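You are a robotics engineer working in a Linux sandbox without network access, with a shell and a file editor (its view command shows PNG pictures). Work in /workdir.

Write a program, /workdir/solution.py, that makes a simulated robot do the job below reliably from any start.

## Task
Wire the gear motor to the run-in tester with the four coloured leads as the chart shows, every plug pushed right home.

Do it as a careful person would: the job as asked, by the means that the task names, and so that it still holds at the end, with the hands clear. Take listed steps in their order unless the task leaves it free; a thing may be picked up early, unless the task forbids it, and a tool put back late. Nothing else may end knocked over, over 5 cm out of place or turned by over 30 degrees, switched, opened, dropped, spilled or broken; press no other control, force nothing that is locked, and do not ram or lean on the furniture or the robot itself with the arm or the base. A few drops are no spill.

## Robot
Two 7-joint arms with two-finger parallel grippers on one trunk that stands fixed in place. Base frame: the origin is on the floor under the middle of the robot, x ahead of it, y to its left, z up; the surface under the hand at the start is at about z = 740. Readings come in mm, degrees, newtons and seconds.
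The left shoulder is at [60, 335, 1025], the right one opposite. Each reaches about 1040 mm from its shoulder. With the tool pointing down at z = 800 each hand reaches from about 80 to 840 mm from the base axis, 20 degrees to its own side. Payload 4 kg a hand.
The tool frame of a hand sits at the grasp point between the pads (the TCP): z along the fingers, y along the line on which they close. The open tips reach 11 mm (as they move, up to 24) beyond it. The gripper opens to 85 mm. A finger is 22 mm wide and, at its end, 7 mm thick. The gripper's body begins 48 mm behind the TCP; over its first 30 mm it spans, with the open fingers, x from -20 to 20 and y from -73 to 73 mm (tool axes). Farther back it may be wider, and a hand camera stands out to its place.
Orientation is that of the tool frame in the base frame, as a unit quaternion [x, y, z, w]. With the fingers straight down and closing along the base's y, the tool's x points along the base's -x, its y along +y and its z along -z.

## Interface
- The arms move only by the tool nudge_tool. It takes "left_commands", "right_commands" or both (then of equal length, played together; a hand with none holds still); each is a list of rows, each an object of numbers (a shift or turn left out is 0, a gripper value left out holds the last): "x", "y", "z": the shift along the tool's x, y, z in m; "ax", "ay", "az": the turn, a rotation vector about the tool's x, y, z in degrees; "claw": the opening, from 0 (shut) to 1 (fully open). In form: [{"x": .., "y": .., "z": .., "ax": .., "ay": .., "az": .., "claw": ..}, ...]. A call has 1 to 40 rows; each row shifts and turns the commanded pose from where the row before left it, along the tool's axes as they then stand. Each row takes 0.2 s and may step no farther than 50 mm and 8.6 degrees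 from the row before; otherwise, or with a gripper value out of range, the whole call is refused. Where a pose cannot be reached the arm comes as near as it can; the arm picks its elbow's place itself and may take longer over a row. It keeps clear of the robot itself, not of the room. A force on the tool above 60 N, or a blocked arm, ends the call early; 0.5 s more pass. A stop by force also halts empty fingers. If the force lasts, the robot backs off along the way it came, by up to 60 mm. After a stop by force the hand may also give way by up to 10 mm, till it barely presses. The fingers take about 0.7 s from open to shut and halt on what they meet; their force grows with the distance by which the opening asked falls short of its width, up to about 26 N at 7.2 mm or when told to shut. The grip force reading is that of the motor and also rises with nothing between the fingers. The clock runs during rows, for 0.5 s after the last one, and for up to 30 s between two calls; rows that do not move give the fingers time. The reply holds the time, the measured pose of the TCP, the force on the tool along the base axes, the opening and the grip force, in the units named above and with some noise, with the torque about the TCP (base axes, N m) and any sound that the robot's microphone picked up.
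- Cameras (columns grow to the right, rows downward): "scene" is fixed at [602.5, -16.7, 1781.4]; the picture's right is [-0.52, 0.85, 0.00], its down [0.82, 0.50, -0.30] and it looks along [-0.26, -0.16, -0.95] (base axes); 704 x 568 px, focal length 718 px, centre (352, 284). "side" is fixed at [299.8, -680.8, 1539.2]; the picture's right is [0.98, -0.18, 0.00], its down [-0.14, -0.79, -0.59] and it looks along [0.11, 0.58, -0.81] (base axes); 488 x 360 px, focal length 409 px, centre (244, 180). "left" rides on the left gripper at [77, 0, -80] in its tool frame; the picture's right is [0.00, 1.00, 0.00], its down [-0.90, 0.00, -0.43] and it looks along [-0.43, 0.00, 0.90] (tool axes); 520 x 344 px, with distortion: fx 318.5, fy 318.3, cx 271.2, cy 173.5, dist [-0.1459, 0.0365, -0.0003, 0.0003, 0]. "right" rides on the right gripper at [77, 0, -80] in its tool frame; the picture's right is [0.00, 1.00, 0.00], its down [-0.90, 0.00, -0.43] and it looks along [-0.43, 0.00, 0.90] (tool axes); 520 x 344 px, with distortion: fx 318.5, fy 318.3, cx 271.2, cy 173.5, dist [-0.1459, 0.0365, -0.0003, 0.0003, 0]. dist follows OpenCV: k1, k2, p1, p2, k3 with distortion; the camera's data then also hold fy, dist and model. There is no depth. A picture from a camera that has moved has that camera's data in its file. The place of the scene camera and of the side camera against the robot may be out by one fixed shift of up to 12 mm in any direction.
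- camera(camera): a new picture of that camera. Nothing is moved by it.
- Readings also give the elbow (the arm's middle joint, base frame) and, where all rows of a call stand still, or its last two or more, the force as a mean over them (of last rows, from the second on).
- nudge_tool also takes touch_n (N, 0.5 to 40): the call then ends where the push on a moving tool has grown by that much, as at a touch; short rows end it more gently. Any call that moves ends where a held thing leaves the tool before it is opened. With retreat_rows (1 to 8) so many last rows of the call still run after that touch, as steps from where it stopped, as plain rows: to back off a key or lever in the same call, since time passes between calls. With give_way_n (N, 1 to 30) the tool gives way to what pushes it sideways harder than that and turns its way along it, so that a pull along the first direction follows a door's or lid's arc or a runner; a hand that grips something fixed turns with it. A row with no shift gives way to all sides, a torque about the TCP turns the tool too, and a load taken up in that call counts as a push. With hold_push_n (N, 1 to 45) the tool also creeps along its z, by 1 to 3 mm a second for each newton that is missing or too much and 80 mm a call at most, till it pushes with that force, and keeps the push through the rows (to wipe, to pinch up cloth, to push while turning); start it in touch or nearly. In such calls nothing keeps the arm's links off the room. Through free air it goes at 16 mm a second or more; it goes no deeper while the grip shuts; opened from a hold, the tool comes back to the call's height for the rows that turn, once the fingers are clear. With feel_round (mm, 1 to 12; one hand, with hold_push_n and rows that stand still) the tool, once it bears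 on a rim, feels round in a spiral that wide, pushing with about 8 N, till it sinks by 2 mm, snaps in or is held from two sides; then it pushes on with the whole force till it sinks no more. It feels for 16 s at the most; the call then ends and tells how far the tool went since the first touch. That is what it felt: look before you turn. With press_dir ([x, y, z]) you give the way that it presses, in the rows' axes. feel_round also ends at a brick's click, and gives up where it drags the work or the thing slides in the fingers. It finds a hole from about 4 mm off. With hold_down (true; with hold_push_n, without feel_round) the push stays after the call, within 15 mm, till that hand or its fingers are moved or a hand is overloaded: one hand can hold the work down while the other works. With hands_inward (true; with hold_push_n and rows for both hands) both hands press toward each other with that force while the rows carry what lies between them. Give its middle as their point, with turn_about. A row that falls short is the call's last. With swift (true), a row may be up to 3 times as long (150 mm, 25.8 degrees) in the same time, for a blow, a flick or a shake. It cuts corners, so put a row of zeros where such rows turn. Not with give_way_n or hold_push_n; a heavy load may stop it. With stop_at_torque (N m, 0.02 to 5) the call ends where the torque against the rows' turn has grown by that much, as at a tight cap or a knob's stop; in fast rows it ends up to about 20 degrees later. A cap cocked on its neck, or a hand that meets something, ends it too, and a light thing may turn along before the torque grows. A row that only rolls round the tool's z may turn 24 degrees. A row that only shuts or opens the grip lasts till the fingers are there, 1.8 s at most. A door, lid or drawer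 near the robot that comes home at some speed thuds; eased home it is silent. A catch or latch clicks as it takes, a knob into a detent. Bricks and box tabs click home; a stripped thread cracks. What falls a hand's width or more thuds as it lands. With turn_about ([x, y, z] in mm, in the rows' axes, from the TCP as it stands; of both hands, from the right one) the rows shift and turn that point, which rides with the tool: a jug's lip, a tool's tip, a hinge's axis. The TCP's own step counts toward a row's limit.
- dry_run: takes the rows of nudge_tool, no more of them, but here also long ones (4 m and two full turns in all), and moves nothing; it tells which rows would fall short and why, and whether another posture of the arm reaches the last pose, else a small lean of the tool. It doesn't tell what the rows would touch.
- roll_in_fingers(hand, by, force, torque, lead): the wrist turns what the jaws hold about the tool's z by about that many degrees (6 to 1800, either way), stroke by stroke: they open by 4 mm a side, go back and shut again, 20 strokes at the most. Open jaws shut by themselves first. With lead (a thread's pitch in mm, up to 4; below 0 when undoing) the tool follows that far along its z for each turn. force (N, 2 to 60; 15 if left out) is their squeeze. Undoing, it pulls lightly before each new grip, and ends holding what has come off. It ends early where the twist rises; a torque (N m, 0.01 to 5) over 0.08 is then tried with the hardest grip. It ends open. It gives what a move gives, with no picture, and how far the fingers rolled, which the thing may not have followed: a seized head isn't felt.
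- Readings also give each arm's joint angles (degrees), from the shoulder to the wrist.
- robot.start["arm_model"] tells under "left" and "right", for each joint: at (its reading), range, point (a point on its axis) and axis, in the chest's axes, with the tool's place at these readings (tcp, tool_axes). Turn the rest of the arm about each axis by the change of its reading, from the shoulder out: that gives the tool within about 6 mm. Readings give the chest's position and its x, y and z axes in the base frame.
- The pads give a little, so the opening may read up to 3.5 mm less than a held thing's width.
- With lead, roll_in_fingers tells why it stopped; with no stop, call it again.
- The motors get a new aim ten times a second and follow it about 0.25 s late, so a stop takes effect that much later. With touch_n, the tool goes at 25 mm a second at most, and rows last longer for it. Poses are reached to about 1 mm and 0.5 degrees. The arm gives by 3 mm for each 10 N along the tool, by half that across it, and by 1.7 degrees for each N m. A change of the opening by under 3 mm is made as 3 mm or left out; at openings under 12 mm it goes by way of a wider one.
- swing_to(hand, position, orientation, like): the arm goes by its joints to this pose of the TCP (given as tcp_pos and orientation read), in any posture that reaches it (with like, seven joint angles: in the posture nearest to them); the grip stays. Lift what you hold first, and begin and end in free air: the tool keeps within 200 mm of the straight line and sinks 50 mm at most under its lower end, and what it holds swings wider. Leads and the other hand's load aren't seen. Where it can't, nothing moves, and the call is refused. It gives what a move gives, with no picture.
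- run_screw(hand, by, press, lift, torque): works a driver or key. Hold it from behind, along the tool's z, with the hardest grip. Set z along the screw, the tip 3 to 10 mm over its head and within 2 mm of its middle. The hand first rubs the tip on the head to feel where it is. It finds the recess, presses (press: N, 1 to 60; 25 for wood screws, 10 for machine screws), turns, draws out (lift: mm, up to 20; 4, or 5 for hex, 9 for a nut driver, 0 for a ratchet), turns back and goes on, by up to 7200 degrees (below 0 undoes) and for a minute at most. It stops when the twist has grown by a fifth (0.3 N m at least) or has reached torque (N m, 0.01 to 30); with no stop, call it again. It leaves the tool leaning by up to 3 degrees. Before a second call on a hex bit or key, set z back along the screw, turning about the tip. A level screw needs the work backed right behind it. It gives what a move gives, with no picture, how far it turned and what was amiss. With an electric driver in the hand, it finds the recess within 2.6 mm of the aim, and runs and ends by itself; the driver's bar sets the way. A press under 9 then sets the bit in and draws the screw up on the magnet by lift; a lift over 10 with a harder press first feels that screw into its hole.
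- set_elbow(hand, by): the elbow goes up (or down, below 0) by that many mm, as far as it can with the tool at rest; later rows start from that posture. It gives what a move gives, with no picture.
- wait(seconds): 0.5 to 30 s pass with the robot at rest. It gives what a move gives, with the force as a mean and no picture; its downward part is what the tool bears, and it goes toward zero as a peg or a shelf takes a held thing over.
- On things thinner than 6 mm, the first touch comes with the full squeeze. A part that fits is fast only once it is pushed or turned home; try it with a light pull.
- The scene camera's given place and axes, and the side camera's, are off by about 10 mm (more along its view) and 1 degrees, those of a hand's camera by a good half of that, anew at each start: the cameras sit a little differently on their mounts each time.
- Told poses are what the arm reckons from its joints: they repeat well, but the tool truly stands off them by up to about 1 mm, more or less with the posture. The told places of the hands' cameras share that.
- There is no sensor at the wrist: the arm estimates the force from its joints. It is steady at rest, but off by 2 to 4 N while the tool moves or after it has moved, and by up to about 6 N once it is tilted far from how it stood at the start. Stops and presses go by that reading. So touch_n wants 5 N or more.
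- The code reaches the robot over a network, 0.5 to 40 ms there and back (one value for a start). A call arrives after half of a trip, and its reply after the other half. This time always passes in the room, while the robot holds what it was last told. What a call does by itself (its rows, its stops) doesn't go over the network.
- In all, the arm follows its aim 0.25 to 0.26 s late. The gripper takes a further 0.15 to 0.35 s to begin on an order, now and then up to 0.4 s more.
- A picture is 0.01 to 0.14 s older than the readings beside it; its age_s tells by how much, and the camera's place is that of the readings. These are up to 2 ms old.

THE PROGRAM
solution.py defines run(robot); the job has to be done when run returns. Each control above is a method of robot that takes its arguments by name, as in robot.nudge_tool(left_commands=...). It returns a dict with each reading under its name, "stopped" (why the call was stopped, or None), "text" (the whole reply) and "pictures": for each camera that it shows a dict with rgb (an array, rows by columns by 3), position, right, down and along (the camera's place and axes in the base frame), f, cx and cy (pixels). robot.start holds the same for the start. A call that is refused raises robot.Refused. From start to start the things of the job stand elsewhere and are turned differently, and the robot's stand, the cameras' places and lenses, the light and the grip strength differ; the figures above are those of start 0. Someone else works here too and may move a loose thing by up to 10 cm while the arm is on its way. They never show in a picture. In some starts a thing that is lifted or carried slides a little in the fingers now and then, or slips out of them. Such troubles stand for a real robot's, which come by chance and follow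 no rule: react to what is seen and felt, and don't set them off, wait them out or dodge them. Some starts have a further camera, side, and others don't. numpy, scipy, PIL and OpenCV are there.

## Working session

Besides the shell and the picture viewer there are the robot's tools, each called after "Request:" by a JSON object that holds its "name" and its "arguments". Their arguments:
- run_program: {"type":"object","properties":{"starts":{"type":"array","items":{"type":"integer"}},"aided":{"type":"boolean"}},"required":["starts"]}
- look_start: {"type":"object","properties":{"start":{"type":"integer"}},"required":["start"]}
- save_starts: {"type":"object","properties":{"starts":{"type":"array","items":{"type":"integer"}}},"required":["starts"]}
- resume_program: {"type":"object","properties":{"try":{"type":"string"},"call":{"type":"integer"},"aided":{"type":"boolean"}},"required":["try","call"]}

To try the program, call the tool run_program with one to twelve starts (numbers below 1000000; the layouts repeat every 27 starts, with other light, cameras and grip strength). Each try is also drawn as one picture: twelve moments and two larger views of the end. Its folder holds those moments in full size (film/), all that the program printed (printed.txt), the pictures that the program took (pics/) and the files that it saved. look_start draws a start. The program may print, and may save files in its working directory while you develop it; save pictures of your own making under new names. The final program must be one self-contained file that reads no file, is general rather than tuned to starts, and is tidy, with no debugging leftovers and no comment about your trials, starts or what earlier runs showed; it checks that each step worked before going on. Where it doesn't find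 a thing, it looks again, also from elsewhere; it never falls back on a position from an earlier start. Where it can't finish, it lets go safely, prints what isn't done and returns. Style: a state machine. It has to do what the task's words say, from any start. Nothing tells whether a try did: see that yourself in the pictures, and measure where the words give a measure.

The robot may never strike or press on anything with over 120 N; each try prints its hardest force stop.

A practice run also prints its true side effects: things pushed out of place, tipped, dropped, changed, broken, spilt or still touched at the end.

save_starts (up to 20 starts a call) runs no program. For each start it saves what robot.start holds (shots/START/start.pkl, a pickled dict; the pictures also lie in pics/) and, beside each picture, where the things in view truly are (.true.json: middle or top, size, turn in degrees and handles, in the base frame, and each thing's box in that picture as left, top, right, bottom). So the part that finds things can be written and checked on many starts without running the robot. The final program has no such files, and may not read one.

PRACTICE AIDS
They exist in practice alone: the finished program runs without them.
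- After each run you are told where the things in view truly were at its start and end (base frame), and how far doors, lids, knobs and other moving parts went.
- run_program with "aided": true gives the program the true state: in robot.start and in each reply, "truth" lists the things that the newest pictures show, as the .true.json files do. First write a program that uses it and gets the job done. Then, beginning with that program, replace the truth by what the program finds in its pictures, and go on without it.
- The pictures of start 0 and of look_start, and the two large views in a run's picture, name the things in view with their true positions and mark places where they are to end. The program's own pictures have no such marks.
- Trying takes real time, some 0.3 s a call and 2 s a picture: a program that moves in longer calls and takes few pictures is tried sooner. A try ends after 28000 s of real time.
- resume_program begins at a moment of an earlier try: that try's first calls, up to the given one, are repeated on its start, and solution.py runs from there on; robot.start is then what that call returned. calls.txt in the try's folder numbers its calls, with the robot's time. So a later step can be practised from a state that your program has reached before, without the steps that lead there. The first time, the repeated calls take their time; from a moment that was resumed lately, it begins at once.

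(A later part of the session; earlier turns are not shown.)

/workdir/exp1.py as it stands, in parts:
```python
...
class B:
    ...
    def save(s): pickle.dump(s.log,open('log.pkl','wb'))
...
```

View /workdir/tmp/a.png

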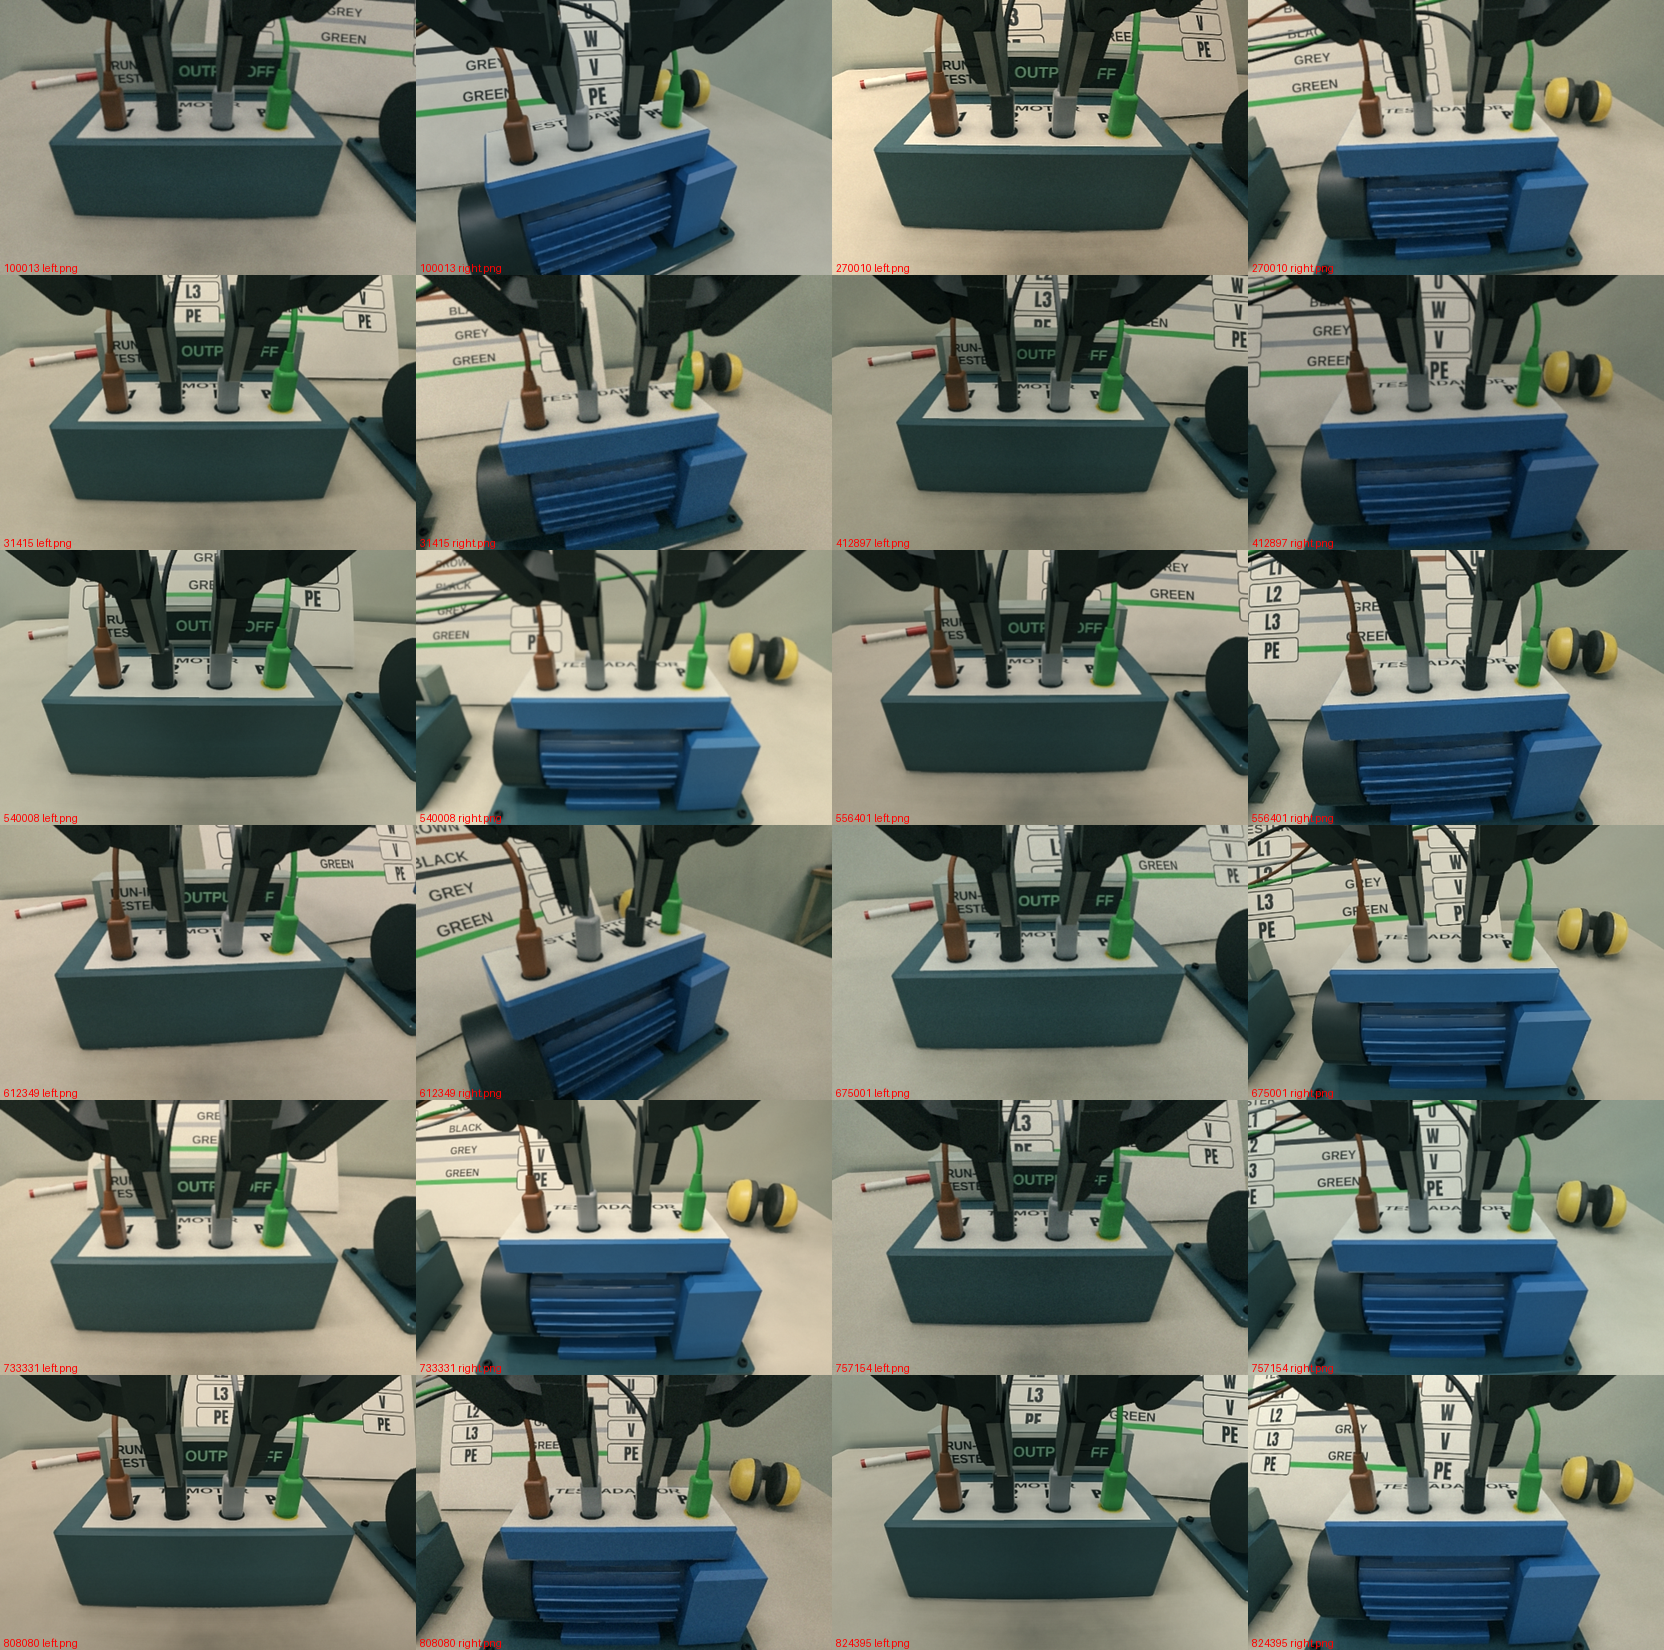

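Request:
{"name": "run_program", "arguments": {"starts": [459000,486002,513003,567006,594007,621009,648015,702017,729018,756019,783021,810022]}}

```text
start 459000: the program ran to its end; ended at 401 s after 340 calls; force stops 0; side effects: none; picture: runs/052_start459000/film.png
truly, at the start (base frame, mm): brown test lead middle [365.0, -110.0, 743.0]; brown test plug middle [377.0, 160.0, 747.0], turned -37.0 degrees; brown test plug middle [375.0, -381.0, 747.0], turned 110.0 degrees; black test lead middle [283.0, -146.0, 743.0]; black test plug middle [276.0, 127.0, 747.0], turned 87.0 degrees; black test plug middle [293.0, -419.0, 747.0], turned 97.0 degrees; grey test lead middle [365.0, 56.0, 743.0]; grey test plug middle [308.0, 321.0, 747.0], turned 76.0 degrees; grey test plug middle [404.0, -209.0, 747.0], turned 27.0 degrees; green test lead middle [298.0, -63.0, 743.0]; green test plug middle [298.0, 210.0, 747.0], turned 80.0 degrees; green test plug middle [297.0, -336.0, 747.0], turned 94.0 degrees; wiring chart middle [741.0, -103.0, 873.0], turned -72.0 degrees
truly, at the end (base frame, mm): brown test lead middle [551.0, -11.0, 937.0]; brown test plug middle [479.0, 132.0, 822.0], turned 0.0 degrees; brown test plug middle [491.0, -168.0, 880.0], turned -180.0 degrees; black test lead middle [536.0, -68.0, 946.0]; black test plug middle [479.0, 94.0, 822.0], turned 1.0 degrees; black test plug middle [491.0, -244.0, 880.0], turned -179.0 degrees; grey test lead middle [555.0, -67.0, 946.0]; grey test plug middle [479.0, 56.0, 822.0], turned 0.0 degrees; grey test plug middle [491.0, -206.0, 880.0], turned -180.0 degrees; green test lead middle [543.0, -125.0, 952.0]; green test plug middle [479.0, 18.0, 822.0], turned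 0.0 degrees; green test plug middle [492.0, -282.0, 880.0], turned 170.0 degrees
All four leads are wired as the chart shows.

start 486002: the program ran to its end; ended at 464 s after 370 calls; force stops 0; side effects: none; picture: runs/052_start486002/film.png
truly, at the start (base frame, mm): brown test lead middle [404.0, -39.0, 743.0]; brown test plug middle [443.0, 231.0, 747.0], turned 53.0 degrees; brown test plug middle [366.0, -310.0, 747.0], turned -98.0 degrees; black test lead middle [331.0, -50.0, 743.0]; black test plug middle [372.0, 219.0, 747.0], turned 73.0 degrees; black test plug middle [289.0, -320.0, 747.0], turned 86.0 degrees; grey test lead middle [431.0, 37.0, 743.0]; grey test plug middle [468.0, 308.0, 747.0], turned 77.0 degrees; grey test plug middle [390.0, -234.0, 747.0], turned 76.0 degrees; green test lead middle [366.0, -176.0, 743.0]; green test plug middle [344.0, 95.0, 747.0], turned 52.0 degrees; green test plug middle [390.0, -448.0, 747.0], turned 77.0 degrees; wiring chart middle [706.0, -84.0, 873.0], turned -89.0 degrees
truly, at the end (base frame, mm): brown test lead middle [556.0, -15.0, 928.0]; brown test plug middle [479.0, 132.0, 822.0], turned 0.0 degrees; brown test plug middle [491.0, -168.0, 880.0], turned -179.0 degrees; black test lead middle [535.0, -68.0, 946.0]; black test plug middle [479.0, 94.0, 822.0], turned 0.0 degrees; black test plug middle [491.0, -244.0, 880.0], turned -179.0 degrees; grey test lead middle [561.0, -69.0, 932.0]; grey test plug middle [479.0, 56.0, 822.0], turned 0.0 degrees; grey test plug middle [491.0, -206.0, 880.0], turned -179.0 degrees; green test lead middle [551.0, -127.0, 941.0]; green test plug middle [479.0, 18.0, 822.0], turned 0.0 degrees; green test plug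 middle [491.0, -282.0, 880.0], turned 170.0 degrees
All four leads are wired as the chart shows.

start 513003: the program ran to its end; ended at 429 s after 348 calls; force stops 0; side effects: none; picture: runs/052_start513003/film.png
truly, at the start (base frame, mm): brown test lead middle [366.0, 42.0, 743.0]; brown test plug middle [365.0, 314.0, 747.0], turned 75.0 degrees; brown test plug middle [366.0, -232.0, 747.0], turned 95.0 degrees; black test lead middle [347.0, -135.0, 743.0]; black test plug middle [345.0, 138.0, 747.0], turned 75.0 degrees; black test plug middle [349.0, -408.0, 747.0], turned 96.0 degrees; grey test lead middle [408.0, 12.0, 745.0]; grey test plug middle [411.0, 284.0, 747.0], turned 71.0 degrees; grey test plug middle [399.0, -259.0, 747.0], turned -65.0 degrees; green test lead middle [411.0, -62.0, 743.0]; green test plug middle [434.0, 207.0, 747.0], turned 84.0 degrees; green test plug middle [380.0, -332.0, 747.0], turned 68.0 degrees; wiring chart middle [753.0, -105.0, 873.0], turned -82.0 degrees
truly, at the end (base frame, mm): brown test lead middle [554.0, 38.0, 932.0]; brown test plug middle [479.0, 182.0, 822.0], turned 0.0 degrees; brown test plug middle [491.0, -118.0, 880.0], turned 180.0 degrees; black test lead middle [541.0, -17.0, 938.0]; black test plug middle [479.0, 144.0, 822.0], turned 0.0 degrees; black test plug middle [491.0, -194.0, 880.0], turned 179.0 degrees; grey test lead middle [556.0, -18.0, 943.0]; grey test plug middle [479.0, 106.0, 822.0], turned 0.0 degrees; grey test plug middle [491.0, -156.0, 880.0], turned 180.0 degrees; green test lead middle [544.0, -66.0, 947.0]; green test plug middle [479.0, 68.0, 822.0], turned 90.0 degrees; green test plug middle [492.0, -232.0, 880.0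], turned -180.0 degrees
All four leads are wired as the chart shows.

start 567006: the program ran to its end; ended at 440 s after 369 calls; force stops 0; side effects: none; picture: runs/052_start567006/film.png
truly, at the start (base frame, mm): brown test lead middle [320.0, -94.0, 743.0]; brown test plug middle [315.0, 178.0, 747.0], turned 77.0 degrees; brown test plug middle [325.0, -367.0, 747.0], turned 96.0 degrees; black test lead middle [228.0, -48.0, 743.0]; black test plug middle [218.0, 225.0, 747.0], turned 78.0 degrees; black test plug middle [239.0, -321.0, 747.0], turned 97.0 degrees; grey test lead middle [373.0, -84.0, 743.0]; grey test plug middle [389.0, 189.0, 747.0], turned 80.0 degrees; grey test plug middle [357.0, -357.0, 747.0], turned 78.0 degrees; green test lead middle [271.0, -92.0, 743.0]; green test plug middle [254.0, 181.0, 747.0], turned 79.0 degrees; green test plug middle [287.0, -364.0, 747.0], turned 98.0 degrees; wiring chart middle [677.0, -160.0, 873.0], turned -76.0 degrees
truly, at the end (base frame, mm): brown test lead middle [505.0, -12.0, 926.0]; brown test plug middle [429.0, 132.0, 822.0], turned 5.0 degrees; brown test plug middle [441.0, -168.0, 880.0], turned 180.0 degrees; black test lead middle [493.0, -71.0, 934.0]; black test plug middle [429.0, 94.0, 822.0], turned 0.0 degrees; black test plug middle [441.0, -244.0, 880.0], turned 160.0 degrees; grey test lead middle [504.0, -58.0, 941.0]; grey test plug middle [429.0, 56.0, 822.0], turned 90.0 degrees; grey test plug middle [441.0, -206.0, 880.0], turned 171.0 degrees; green test lead middle [497.0, -128.0, 945.0]; green test plug middle [429.0, 18.0, 822.0], turned 0.0 degrees; green test plug middle [441.0, -282.0, 880.0], turned 150.0 degrees; ear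 defenders middle [755.0, -525.0, 781.0], turned -110.0 degrees
Trouble: the brown plug does not lie free
All four leads are wired as the chart shows.

start 594007: the program ran to its end; ended at 401 s after 338 calls; force stops 0; side effects: none; picture: runs/052_start594007/film.png
truly, at the start (base frame, mm): brown test lead middle [360.0, 30.0, 743.0]; brown test plug middle [352.0, 303.0, 747.0], turned 85.0 degrees; brown test plug middle [367.0, -243.0, 747.0], turned 96.0 degrees; black test lead middle [271.0, -140.0, 743.0]; black test plug middle [275.0, 133.0, 747.0], turned 82.0 degrees; black test plug middle [260.0, -413.0, 747.0], turned 91.0 degrees; grey test lead middle [294.0, 56.0, 743.0]; grey test plug middle [289.0, 329.0, 747.0], turned 85.0 degrees; grey test plug middle [300.0, -217.0, 747.0], turned 83.0 degrees; green test lead middle [348.0, -100.0, 743.0]; green test plug middle [342.0, 173.0, 747.0], turned 74.0 degrees; green test plug middle [355.0, -373.0, 747.0], turned 96.0 degrees; wiring chart middle [739.0, -140.0, 873.0], turned -96.0 degrees
truly, at the end (base frame, mm): brown test lead middle [553.0, -12.0, 935.0]; brown test plug middle [479.0, 132.0, 822.0], turned 0.0 degrees; brown test plug middle [491.0, -168.0, 880.0], turned -180.0 degrees; black test lead middle [540.0, -67.0, 941.0]; black test plug middle [479.0, 94.0, 822.0], turned 0.0 degrees; black test plug middle [491.0, -244.0, 880.0], turned 180.0 degrees; grey test lead middle [552.0, -68.0, 949.0]; grey test plug middle [479.0, 56.0, 822.0], turned 1.0 degrees; grey test plug middle [491.0, -206.0, 880.0], turned -180.0 degrees; green test lead middle [543.0, -123.0, 952.0]; green test plug middle [479.0, 18.0, 822.0], turned 0.0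 degrees; green test plug middle [491.0, -282.0, 880.0], turned 175.0 degrees
All four leads are wired as the chart shows.

start 621009: the program ran to its end; ended at 450 s after 384 calls; force stops 0; side effects: none; picture: runs/052_start621009/film.png
truly, at the start (base frame, mm): brown test lead middle [322.0, -165.0, 743.0]; brown test plug middle [323.0, 108.0, 747.0], turned 75.0 degrees; brown test plug middle [320.0, -438.0, 747.0], turned 95.0 degrees; black test lead middle [226.0, -156.0, 743.0]; black test plug middle [237.0, 116.0, 747.0], turned 73.0 degrees; black test plug middle [215.0, -429.0, 747.0], turned 93.0 degrees; grey test lead middle [373.0, -143.0, 743.0]; grey test plug middle [389.0, 129.0, 747.0], turned 80.0 degrees; grey test plug middle [357.0, -416.0, 747.0], turned 78.0 degrees; green test lead middle [275.0, -182.0, 743.0]; green test plug middle [291.0, 90.0, 747.0], turned 72.0 degrees; green test plug middle [259.0, -455.0, 747.0], turned 92.0 degrees; wiring chart middle [710.0, -90.0, 873.0], turned -107.0 degrees
truly, at the end (base frame, mm): brown test lead middle [497.0, -114.0, 942.0]; brown test plug middle [429.0, 32.0, 822.0], turned 0.0 degrees; brown test plug middle [441.0, -268.0, 880.0], turned 155.0 degrees; black test lead middle [492.0, -167.0, 934.0]; black test plug middle [429.0, -6.0, 822.0], turned 1.0 degrees; black test plug middle [441.0, -344.0, 880.0], turned -137.0 degrees; grey test lead middle [501.0, -144.0, 937.0]; grey test plug middle [429.0, -44.0, 822.0], turned 90.0 degrees; grey test plug middle [441.0, -306.0, 880.0], turned -140.0 degrees; green test lead middle [499.0, -219.0, 942.0]; green test plug middle [429.0, -82.0, 822.0], turned 0.0 degrees; green test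 plug middle [441.0, -382.0, 880.0], turned -150.0 degrees
All four leads are wired as the chart shows.

start 648015: the program ran to its end; ended at 385 s after 335 calls; force stops 0; side effects: none; picture: runs/052_start648015/film.png
truly, at the start (base frame, mm): brown test lead middle [375.0, -88.0, 743.0]; brown test plug middle [373.0, 183.0, 747.0], turned 30.0 degrees; brown test plug middle [375.0, -360.0, 747.0], turned 117.0 degrees; black test lead middle [358.0, -172.0, 743.0]; black test plug middle [345.0, 101.0, 747.0], turned 80.0 degrees; black test plug middle [372.0, -445.0, 747.0], turned 100.0 degrees; grey test lead middle [372.0, 17.0, 745.0]; grey test plug middle [346.0, 289.0, 747.0], turned 103.0 degrees; grey test plug middle [419.0, -251.0, 747.0], turned -39.0 degrees; green test lead middle [308.0, 1.0, 743.0]; green test plug middle [294.0, 273.0, 747.0], turned 78.0 degrees; green test plug middle [322.0, -272.0, 747.0], turned 98.0 degrees; wiring chart middle [769.0, -14.0, 873.0], turned -103.0 degrees; marker pen middle [805.0, 345.0, 749.0], turned -65.0 degrees
truly, at the end (base frame, mm): brown test lead middle [545.0, -10.0, 947.0]; brown test plug middle [479.0, 132.0, 822.0], turned 0.0 degrees; brown test plug middle [491.0, -168.0, 880.0], turned 180.0 degrees; black test lead middle [536.0, -67.0, 945.0]; black test plug middle [479.0, 94.0, 822.0], turned 0.0 degrees; black test plug middle [492.0, -244.0, 880.0], turned -180.0 degrees; grey test lead middle [558.0, -69.0, 941.0]; grey test plug middle [479.0, 56.0, 822.0], turned 0.0 degrees; grey test plug middle [491.0, -206.0, 880.0], turned -180.0 degrees; green test lead middle [547.0, -125.0, 947.0]; green test plug middle [479.0, 18.0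, 822.0], turned 0.0 degrees; green test plug middle [491.0, -282.0, 880.0], turned 174.0 degrees
All four leads are wired as the chart shows.

start 702017: the program ran to its end; ended at 389 s after 336 calls; force stops 0; side effects: none; picture: runs/052_start702017/film.png
truly, at the start (base frame, mm): brown test lead middle [343.0, 16.0, 743.0]; brown test plug middle [346.0, 289.0, 747.0], turned 77.0 degrees; brown test plug middle [339.0, -257.0, 747.0], turned 94.0 degrees; black test lead middle [268.0, -1.0, 743.0]; black test plug middle [269.0, 272.0, 747.0], turned 75.0 degrees; black test plug middle [268.0, -274.0, 747.0], turned 95.0 degrees; grey test lead middle [392.0, -60.0, 743.0]; grey test plug middle [381.0, 213.0, 747.0], turned 86.0 degrees; grey test plug middle [403.0, -333.0, 747.0], turned 83.0 degrees; green test lead middle [318.0, -114.0, 743.0]; green test plug middle [333.0, 158.0, 747.0], turned 69.0 degrees; green test plug middle [303.0, -387.0, 747.0], turned 92.0 degrees; wiring chart middle [763.0, -153.0, 873.0], turned -105.0 degrees
truly, at the end (base frame, mm): brown test lead middle [550.0, -11.0, 939.0]; brown test plug middle [479.0, 132.0, 822.0], turned -1.0 degrees; brown test plug middle [491.0, -168.0, 880.0], turned 180.0 degrees; black test lead middle [542.0, -69.0, 937.0]; black test plug middle [479.0, 94.0, 822.0], turned 0.0 degrees; black test plug middle [491.0, -244.0, 880.0], turned -180.0 degrees; grey test lead middle [555.0, -68.0, 946.0]; grey test plug middle [479.0, 56.0, 822.0], turned 0.0 degrees; grey test plug middle [491.0, -206.0, 880.0], turned -179.0 degrees; green test lead middle [540.0, -124.0, 954.0]; green test plug middle [479.0, 18.0, 822.0], turned 0.0 degrees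; green test plug middle [492.0, -282.0, 880.0], turned 170.0 degrees
All four leads are wired as the chart shows.

start 729018: the program ran to its end; ended at 438 s after 373 calls; force stops 0; side effects: none; picture: runs/052_start729018/film.png
truly, at the start (base frame, mm): brown test lead middle [269.0, 77.0, 744.0]; brown test plug middle [233.0, 347.0, 747.0], turned 85.0 degrees; brown test plug middle [309.0, -193.0, 747.0], turned -52.0 degrees; black test lead middle [233.0, -84.0, 743.0]; black test plug middle [242.0, 188.0, 747.0], turned 86.0 degrees; black test plug middle [224.0, -357.0, 747.0], turned 93.0 degrees; grey test lead middle [348.0, -47.0, 743.0]; grey test plug middle [353.0, 226.0, 747.0], turned 81.0 degrees; grey test plug middle [344.0, -319.0, 747.0], turned 81.0 degrees; green test lead middle [303.0, 39.0, 743.0]; green test plug middle [348.0, 307.0, 747.0], turned 38.0 degrees; green test plug middle [262.0, -227.0, 747.0], turned 115.0 degrees; wiring chart middle [628.0, -2.0, 873.0], turned -89.0 degrees; marker pen middle [755.0, 395.0, 749.0], turned -65.0 degrees
truly, at the end (base frame, mm): brown test lead middle [503.0, 40.0, 932.0]; brown test plug middle [429.0, 182.0, 822.0], turned 15.0 degrees; brown test plug middle [441.0, -118.0, 880.0], turned -180.0 degrees; black test lead middle [492.0, -18.0, 939.0]; black test plug middle [429.0, 144.0, 822.0], turned 5.0 degrees; black test plug middle [441.0, -194.0, 880.0], turned 170.0 degrees; grey test lead middle [505.0, -17.0, 946.0]; grey test plug middle [429.0, 106.0, 822.0], turned 0.0 degrees; grey test plug middle [441.0, -156.0, 880.0], turned -180.0 degrees; green test lead middle [493.0, -76.0, 951.0]; green test plug middle [429.0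, 68.0, 822.0], turned 0.0 degrees; green test plug middle [441.0, -232.0, 880.0], turned 160.0 degrees; ear defenders middle [755.0, -475.0, 781.0], turned -110.0 degrees
All four leads are wired as the chart shows.

start 756019: the program ran to its end; ended at 407 s after 331 calls; force stops 0; side effects: none; picture: runs/052_start756019/film.png
truly, at the start (base frame, mm): brown test lead middle [442.0, 58.0, 743.0]; brown test plug middle [438.0, 330.0, 747.0], turned 84.0 degrees; brown test plug middle [444.0, -214.0, 747.0], turned 111.0 degrees; black test lead middle [388.0, 6.0, 743.0]; black test plug middle [383.0, 279.0, 747.0], turned 77.0 degrees; black test plug middle [393.0, -267.0, 747.0], turned 96.0 degrees; grey test lead middle [515.0, -31.0, 743.0]; grey test plug middle [519.0, 242.0, 747.0], turned 83.0 degrees; grey test plug middle [512.0, -304.0, 747.0], turned 80.0 degrees; green test lead middle [446.0, -51.0, 743.0]; green test plug middle [421.0, 219.0, 747.0], turned 77.0 degrees; green test plug middle [470.0, -321.0, 747.0], turned 107.0 degrees
truly, at the end (base frame, mm): brown test lead middle [650.0, 39.0, 940.0]; brown test plug middle [579.0, 182.0, 822.0], turned 0.0 degrees; brown test plug middle [591.0, -118.0, 880.0], turned -180.0 degrees; black test lead middle [638.0, -17.0, 943.0]; black test plug middle [579.0, 144.0, 822.0], turned 0.0 degrees; black test plug middle [591.0, -194.0, 880.0], turned 180.0 degrees; grey test lead middle [659.0, -17.0, 939.0]; grey test plug middle [579.0, 106.0, 822.0], turned 0.0 degrees; grey test plug middle [591.0, -156.0, 880.0], turned -179.0 degrees; green test lead middle [641.0, -72.0, 955.0]; green test plug middle [579.0, 68.0, 822.0], turned 0.0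 degrees; green test plug middle [592.0, -232.0, 880.0], turned 180.0 degrees
All four leads are wired as the chart shows.

start 783021: the program ran to its end; ended at 409 s after 344 calls; force stops 0; side effects: none; picture: runs/052_start783021/film.png
truly, at the start (base frame, mm): brown test lead middle [472.0, -27.0, 743.0]; brown test plug middle [468.0, 246.0, 747.0], turned 76.0 degrees; brown test plug middle [476.0, -300.0, 747.0], turned 96.0 degrees; black test lead middle [364.0, -25.0, 743.0]; black test plug middle [366.0, 248.0, 747.0], turned 75.0 degrees; black test plug middle [362.0, -298.0, 747.0], turned 95.0 degrees; grey test lead middle [522.0, -52.0, 743.0]; grey test plug middle [534.0, 221.0, 747.0], turned 81.0 degrees; grey test plug middle [510.0, -325.0, 747.0], turned 79.0 degrees; green test lead middle [428.0, 23.0, 743.0]; green test plug middle [423.0, 296.0, 747.0], turned 77.0 degrees; green test plug middle [433.0, -250.0, 747.0], turned 96.0 degrees
truly, at the end (base frame, mm): brown test lead middle [654.0, 37.0, 930.0]; brown test plug middle [579.0, 182.0, 822.0], turned 0.0 degrees; brown test plug middle [591.0, -118.0, 880.0], turned -179.0 degrees; black test lead middle [645.0, -20.0, 933.0]; black test plug middle [579.0, 144.0, 822.0], turned 0.0 degrees; black test plug middle [591.0, -194.0, 880.0], turned -179.0 degrees; grey test lead middle [654.0, -5.0, 942.0]; grey test plug middle [579.0, 106.0, 822.0], turned 90.0 degrees; grey test plug middle [591.0, -156.0, 880.0], turned 180.0 degrees; green test lead middle [647.0, -74.0, 946.0]; green test plug middle [579.0, 68.0, 822.0], turned 0.0 degrees; green test plug middle [591.0, -232.0, 880.0], turned 180.0 degrees
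All four leads are wired as the chart shows.

start 810022: the program ran to its end; ended at 391 s after 335 calls; force stops 0; side effects: none; picture: runs/052_start810022/film.png
truly, at the start (base frame, mm): brown test lead middle [453.0, 111.0, 743.0]; brown test plug middle [492.0, 379.0, 747.0], turned 38.0 degrees; brown test plug middle [408.0, -153.0, 747.0], turned 118.0 degrees; black test lead middle [324.0, 34.0, 743.0]; black test plug middle [318.0, 307.0, 747.0], turned 77.0 degrees; black test plug middle [330.0, -239.0, 747.0], turned 96.0 degrees; grey test lead middle [449.0, 0.0, 744.0]; grey test plug middle [442.0, 272.0, 747.0], turned 117.0 degrees; grey test plug middle [447.0, -271.0, 747.0], turned 47.0 degrees; green test lead middle [373.0, 37.0, 743.0]; green test plug middle [379.0, 309.0, 747.0], turned 74.0 degrees; green test plug middle [366.0, -236.0, 747.0], turned 94.0 degrees
truly, at the end (base frame, mm): brown test lead middle [601.0, 89.0, 937.0]; brown test plug middle [529.0, 232.0, 822.0], turned -1.0 degrees; brown test plug middle [541.0, -68.0, 880.0], turned -180.0 degrees; black test lead middle [594.0, 31.0, 934.0]; black test plug middle [529.0, 194.0, 822.0], turned 0.0 degrees; black test plug middle [541.0, -144.0, 880.0], turned 180.0 degrees; grey test lead middle [608.0, 32.0, 942.0]; grey test plug middle [529.0, 156.0, 822.0], turned 0.0 degrees; grey test plug middle [541.0, -106.0, 880.0], turned 180.0 degrees; green test lead middle [591.0, -23.0, 953.0]; green test plug middle [529.0, 118.0, 822.0], turned 0.0 degrees; green test plug middle [541.0, -182.0, 880.0], turned 179.0 degrees
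All four leads are wired as the chart shows.
```

Request:
{"name": "run_program", "arguments": {"starts": [837023,864025,891026]}}

```text
start 837023: the program ran to its end; ended at 408 s after 339 calls; force stops 0; side effects: none; picture: runs/053_start837023/film.png
truly, at the start (base frame, mm): brown test lead middle [323.0, 17.0, 743.0]; brown test plug middle [348.0, 289.0, 747.0], turned 74.0 degrees; brown test plug middle [299.0, -255.0, 747.0], turned 90.0 degrees; black test lead middle [268.0, 0.0, 743.0]; black test plug middle [276.0, 273.0, 747.0], turned 74.0 degrees; black test plug middle [259.0, -273.0, 747.0], turned 93.0 degrees; grey test lead middle [417.0, -131.0, 743.0]; grey test plug middle [421.0, 142.0, 747.0], turned 83.0 degrees; grey test plug middle [413.0, -404.0, 747.0], turned 80.0 degrees; green test lead middle [358.0, -146.0, 743.0]; green test plug middle [364.0, 126.0, 747.0], turned 75.0 degrees; green test plug middle [374.0, -418.0, 747.0], turned 99.0 degrees; wiring chart middle [761.0, 14.0, 873.0], turned -93.0 degrees
truly, at the end (base frame, mm): brown test lead middle [554.0, -13.0, 930.0]; brown test plug middle [479.0, 132.0, 822.0], turned 0.0 degrees; brown test plug middle [491.0, -168.0, 880.0], turned -180.0 degrees; black test lead middle [543.0, -70.0, 937.0]; black test plug middle [479.0, 94.0, 822.0], turned -1.0 degrees; black test plug middle [491.0, -244.0, 880.0], turned 180.0 degrees; grey test lead middle [556.0, -68.0, 943.0]; grey test plug middle [479.0, 56.0, 822.0], turned 0.0 degrees; grey test plug middle [491.0, -206.0, 880.0], turned -180.0 degrees; green test lead middle [546.0, -125.0, 949.0]; green test plug middle [479.0, 18.0, 822.0], turned 0.0 degrees; green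 test plug middle [491.0, -282.0, 880.0], turned 169.0 degrees
All four leads are wired as the chart shows.

start 864025: the program ran to its end; ended at 400 s after 340 calls; force stops 0; side effects: none; picture: runs/053_start864025/film.png
truly, at the start (base frame, mm): brown test lead middle [402.0, -102.0, 743.0]; brown test plug middle [385.0, 170.0, 747.0], turned 78.0 degrees; brown test plug middle [420.0, -375.0, 747.0], turned 99.0 degrees; black test lead middle [280.0, -37.0, 743.0]; black test plug middle [275.0, 235.0, 747.0], turned 77.0 degrees; black test plug middle [286.0, -310.0, 747.0], turned 96.0 degrees; grey test lead middle [340.0, 93.0, 743.0]; grey test plug middle [280.0, 359.0, 747.0], turned 80.0 degrees; grey test plug middle [393.0, -174.0, 747.0], turned 94.0 degrees; green test lead middle [334.0, 7.0, 744.0]; green test plug middle [322.0, 276.0, 747.0], turned 160.0 degrees; green test plug middle [342.0, -265.0, 747.0], turned 92.0 degrees; wiring chart middle [753.0, 63.0, 873.0], turned -88.0 degrees
truly, at the end (base frame, mm): brown test lead middle [553.0, 38.0, 935.0]; brown test plug middle [479.0, 182.0, 822.0], turned 0.0 degrees; brown test plug middle [491.0, -118.0, 880.0], turned 180.0 degrees; black test lead middle [541.0, -17.0, 939.0]; black test plug middle [479.0, 144.0, 822.0], turned 0.0 degrees; black test plug middle [491.0, -194.0, 880.0], turned 180.0 degrees; grey test lead middle [551.0, -18.0, 951.0]; grey test plug middle [479.0, 106.0, 822.0], turned 0.0 degrees; grey test plug middle [491.0, -156.0, 880.0], turned -179.0 degrees; green test lead middle [544.0, -73.0, 949.0]; green test plug middle [479.0, 68.0, 822.0], turned 0.0 degrees; green test plug middle [491.0, -232.0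, 880.0], turned 180.0 degrees
All four leads are wired as the chart shows.

start 891026: the program ran to its end; ended at 391 s after 335 calls; force stops 0; side effects: none; picture: runs/053_start891026/film.png
truly, at the start (base frame, mm): brown test lead middle [368.0, -84.0, 743.0]; brown test plug middle [365.0, 189.0, 747.0], turned 76.0 degrees; brown test plug middle [371.0, -357.0, 747.0], turned 96.0 degrees; black test lead middle [278.0, -31.0, 743.0]; black test plug middle [272.0, 242.0, 747.0], turned 77.0 degrees; black test plug middle [283.0, -304.0, 747.0], turned 96.0 degrees; grey test lead middle [409.0, -60.0, 743.0]; grey test plug middle [414.0, 213.0, 747.0], turned 82.0 degrees; grey test plug middle [404.0, -333.0, 747.0], turned 80.0 degrees; green test lead middle [307.0, -127.0, 743.0]; green test plug middle [302.0, 146.0, 747.0], turned 77.0 degrees; green test plug middle [312.0, -400.0, 747.0], turned 96.0 degrees; wiring chart middle [774.0, -13.0, 873.0], turned -90.0 degrees
truly, at the end (base frame, mm): brown test lead middle [553.0, -12.0, 934.0]; brown test plug middle [479.0, 132.0, 822.0], turned 0.0 degrees; brown test plug middle [491.0, -168.0, 880.0], turned 180.0 degrees; black test lead middle [538.0, -68.0, 943.0]; black test plug middle [479.0, 94.0, 822.0], turned -1.0 degrees; black test plug middle [492.0, -244.0, 880.0], turned 180.0 degrees; grey test lead middle [557.0, -67.0, 943.0]; grey test plug middle [479.0, 56.0, 822.0], turned -1.0 degrees; grey test plug middle [491.0, -206.0, 880.0], turned -179.0 degrees; green test lead middle [545.0, -124.0, 949.0]; green test plug middle [479.0, 18.0, 822.0], turned 0.0 degrees; green test plug middle [491.0, -282.0, 880.0], turned 170.0 degrees
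All four leads are wired as the chart shows.
```

```bash
cd /workdir && python3 - <<'E'
import glob
from PIL import Image, ImageDraw
ims=[]
for d in sorted(glob.glob('runs/052_*')+glob.glob('runs/053_*')):
    for p in sorted(glob.glob(d+'/pics/*.png'))[-2:]:
        im=Image.open(p).convert('RGB').rotate(180).crop((40,30,480,260)).resize((330,172),Image.LANCZOS)
        ImageDraw.Draw(im).text((4,160),d.split('start')[1]+' '+p.split('_')[-1],fill=(255,0,0)); ims.append(im)
M=Image.new('RGB',(330*6,172*5))
for i,im in enumerate(ims): M.paste(im,(i%6*330,i//6*172))
M.save('tmp/a.png')
E
grep -c Trouble runs/05[123]_*/printed.txt | grep -v ':0'; cmp solution.py runs/053_start891026/solution.py && echo same; grep -n '^\s*#' solution.py | wc -l
```

```text
runs/051_start675001/printed.txt:2
runs/052_start567006/printed.txt:1
same
35
```

View /workdir/tmp/a.png

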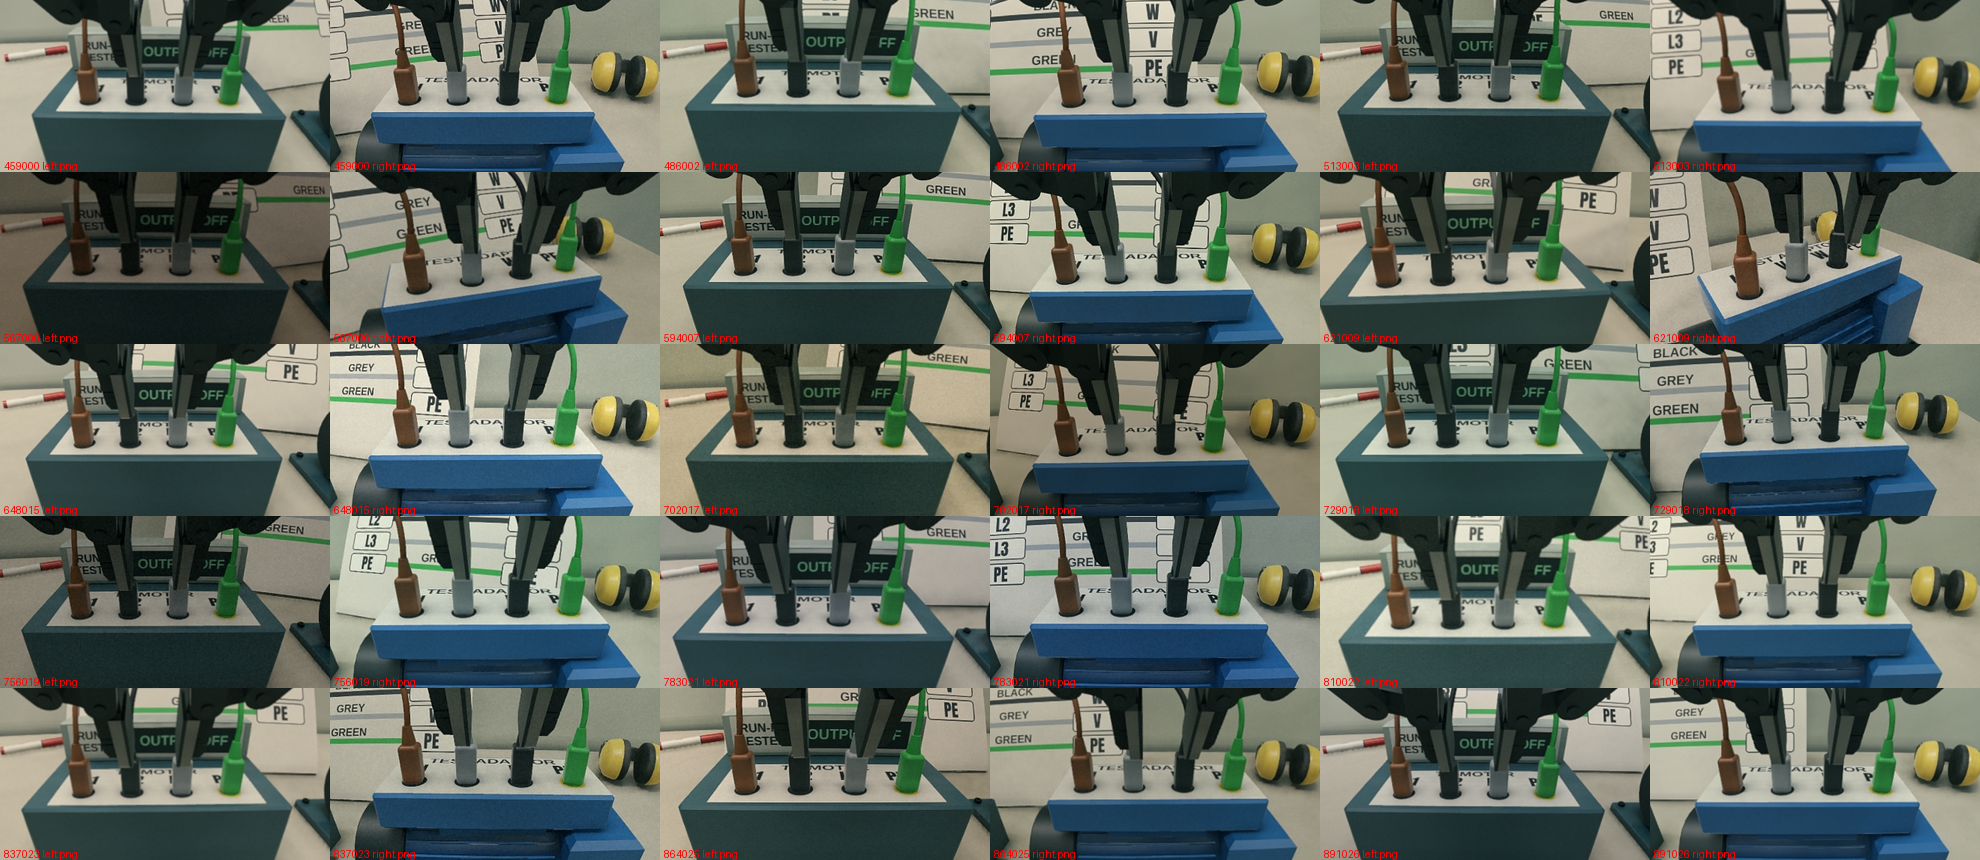

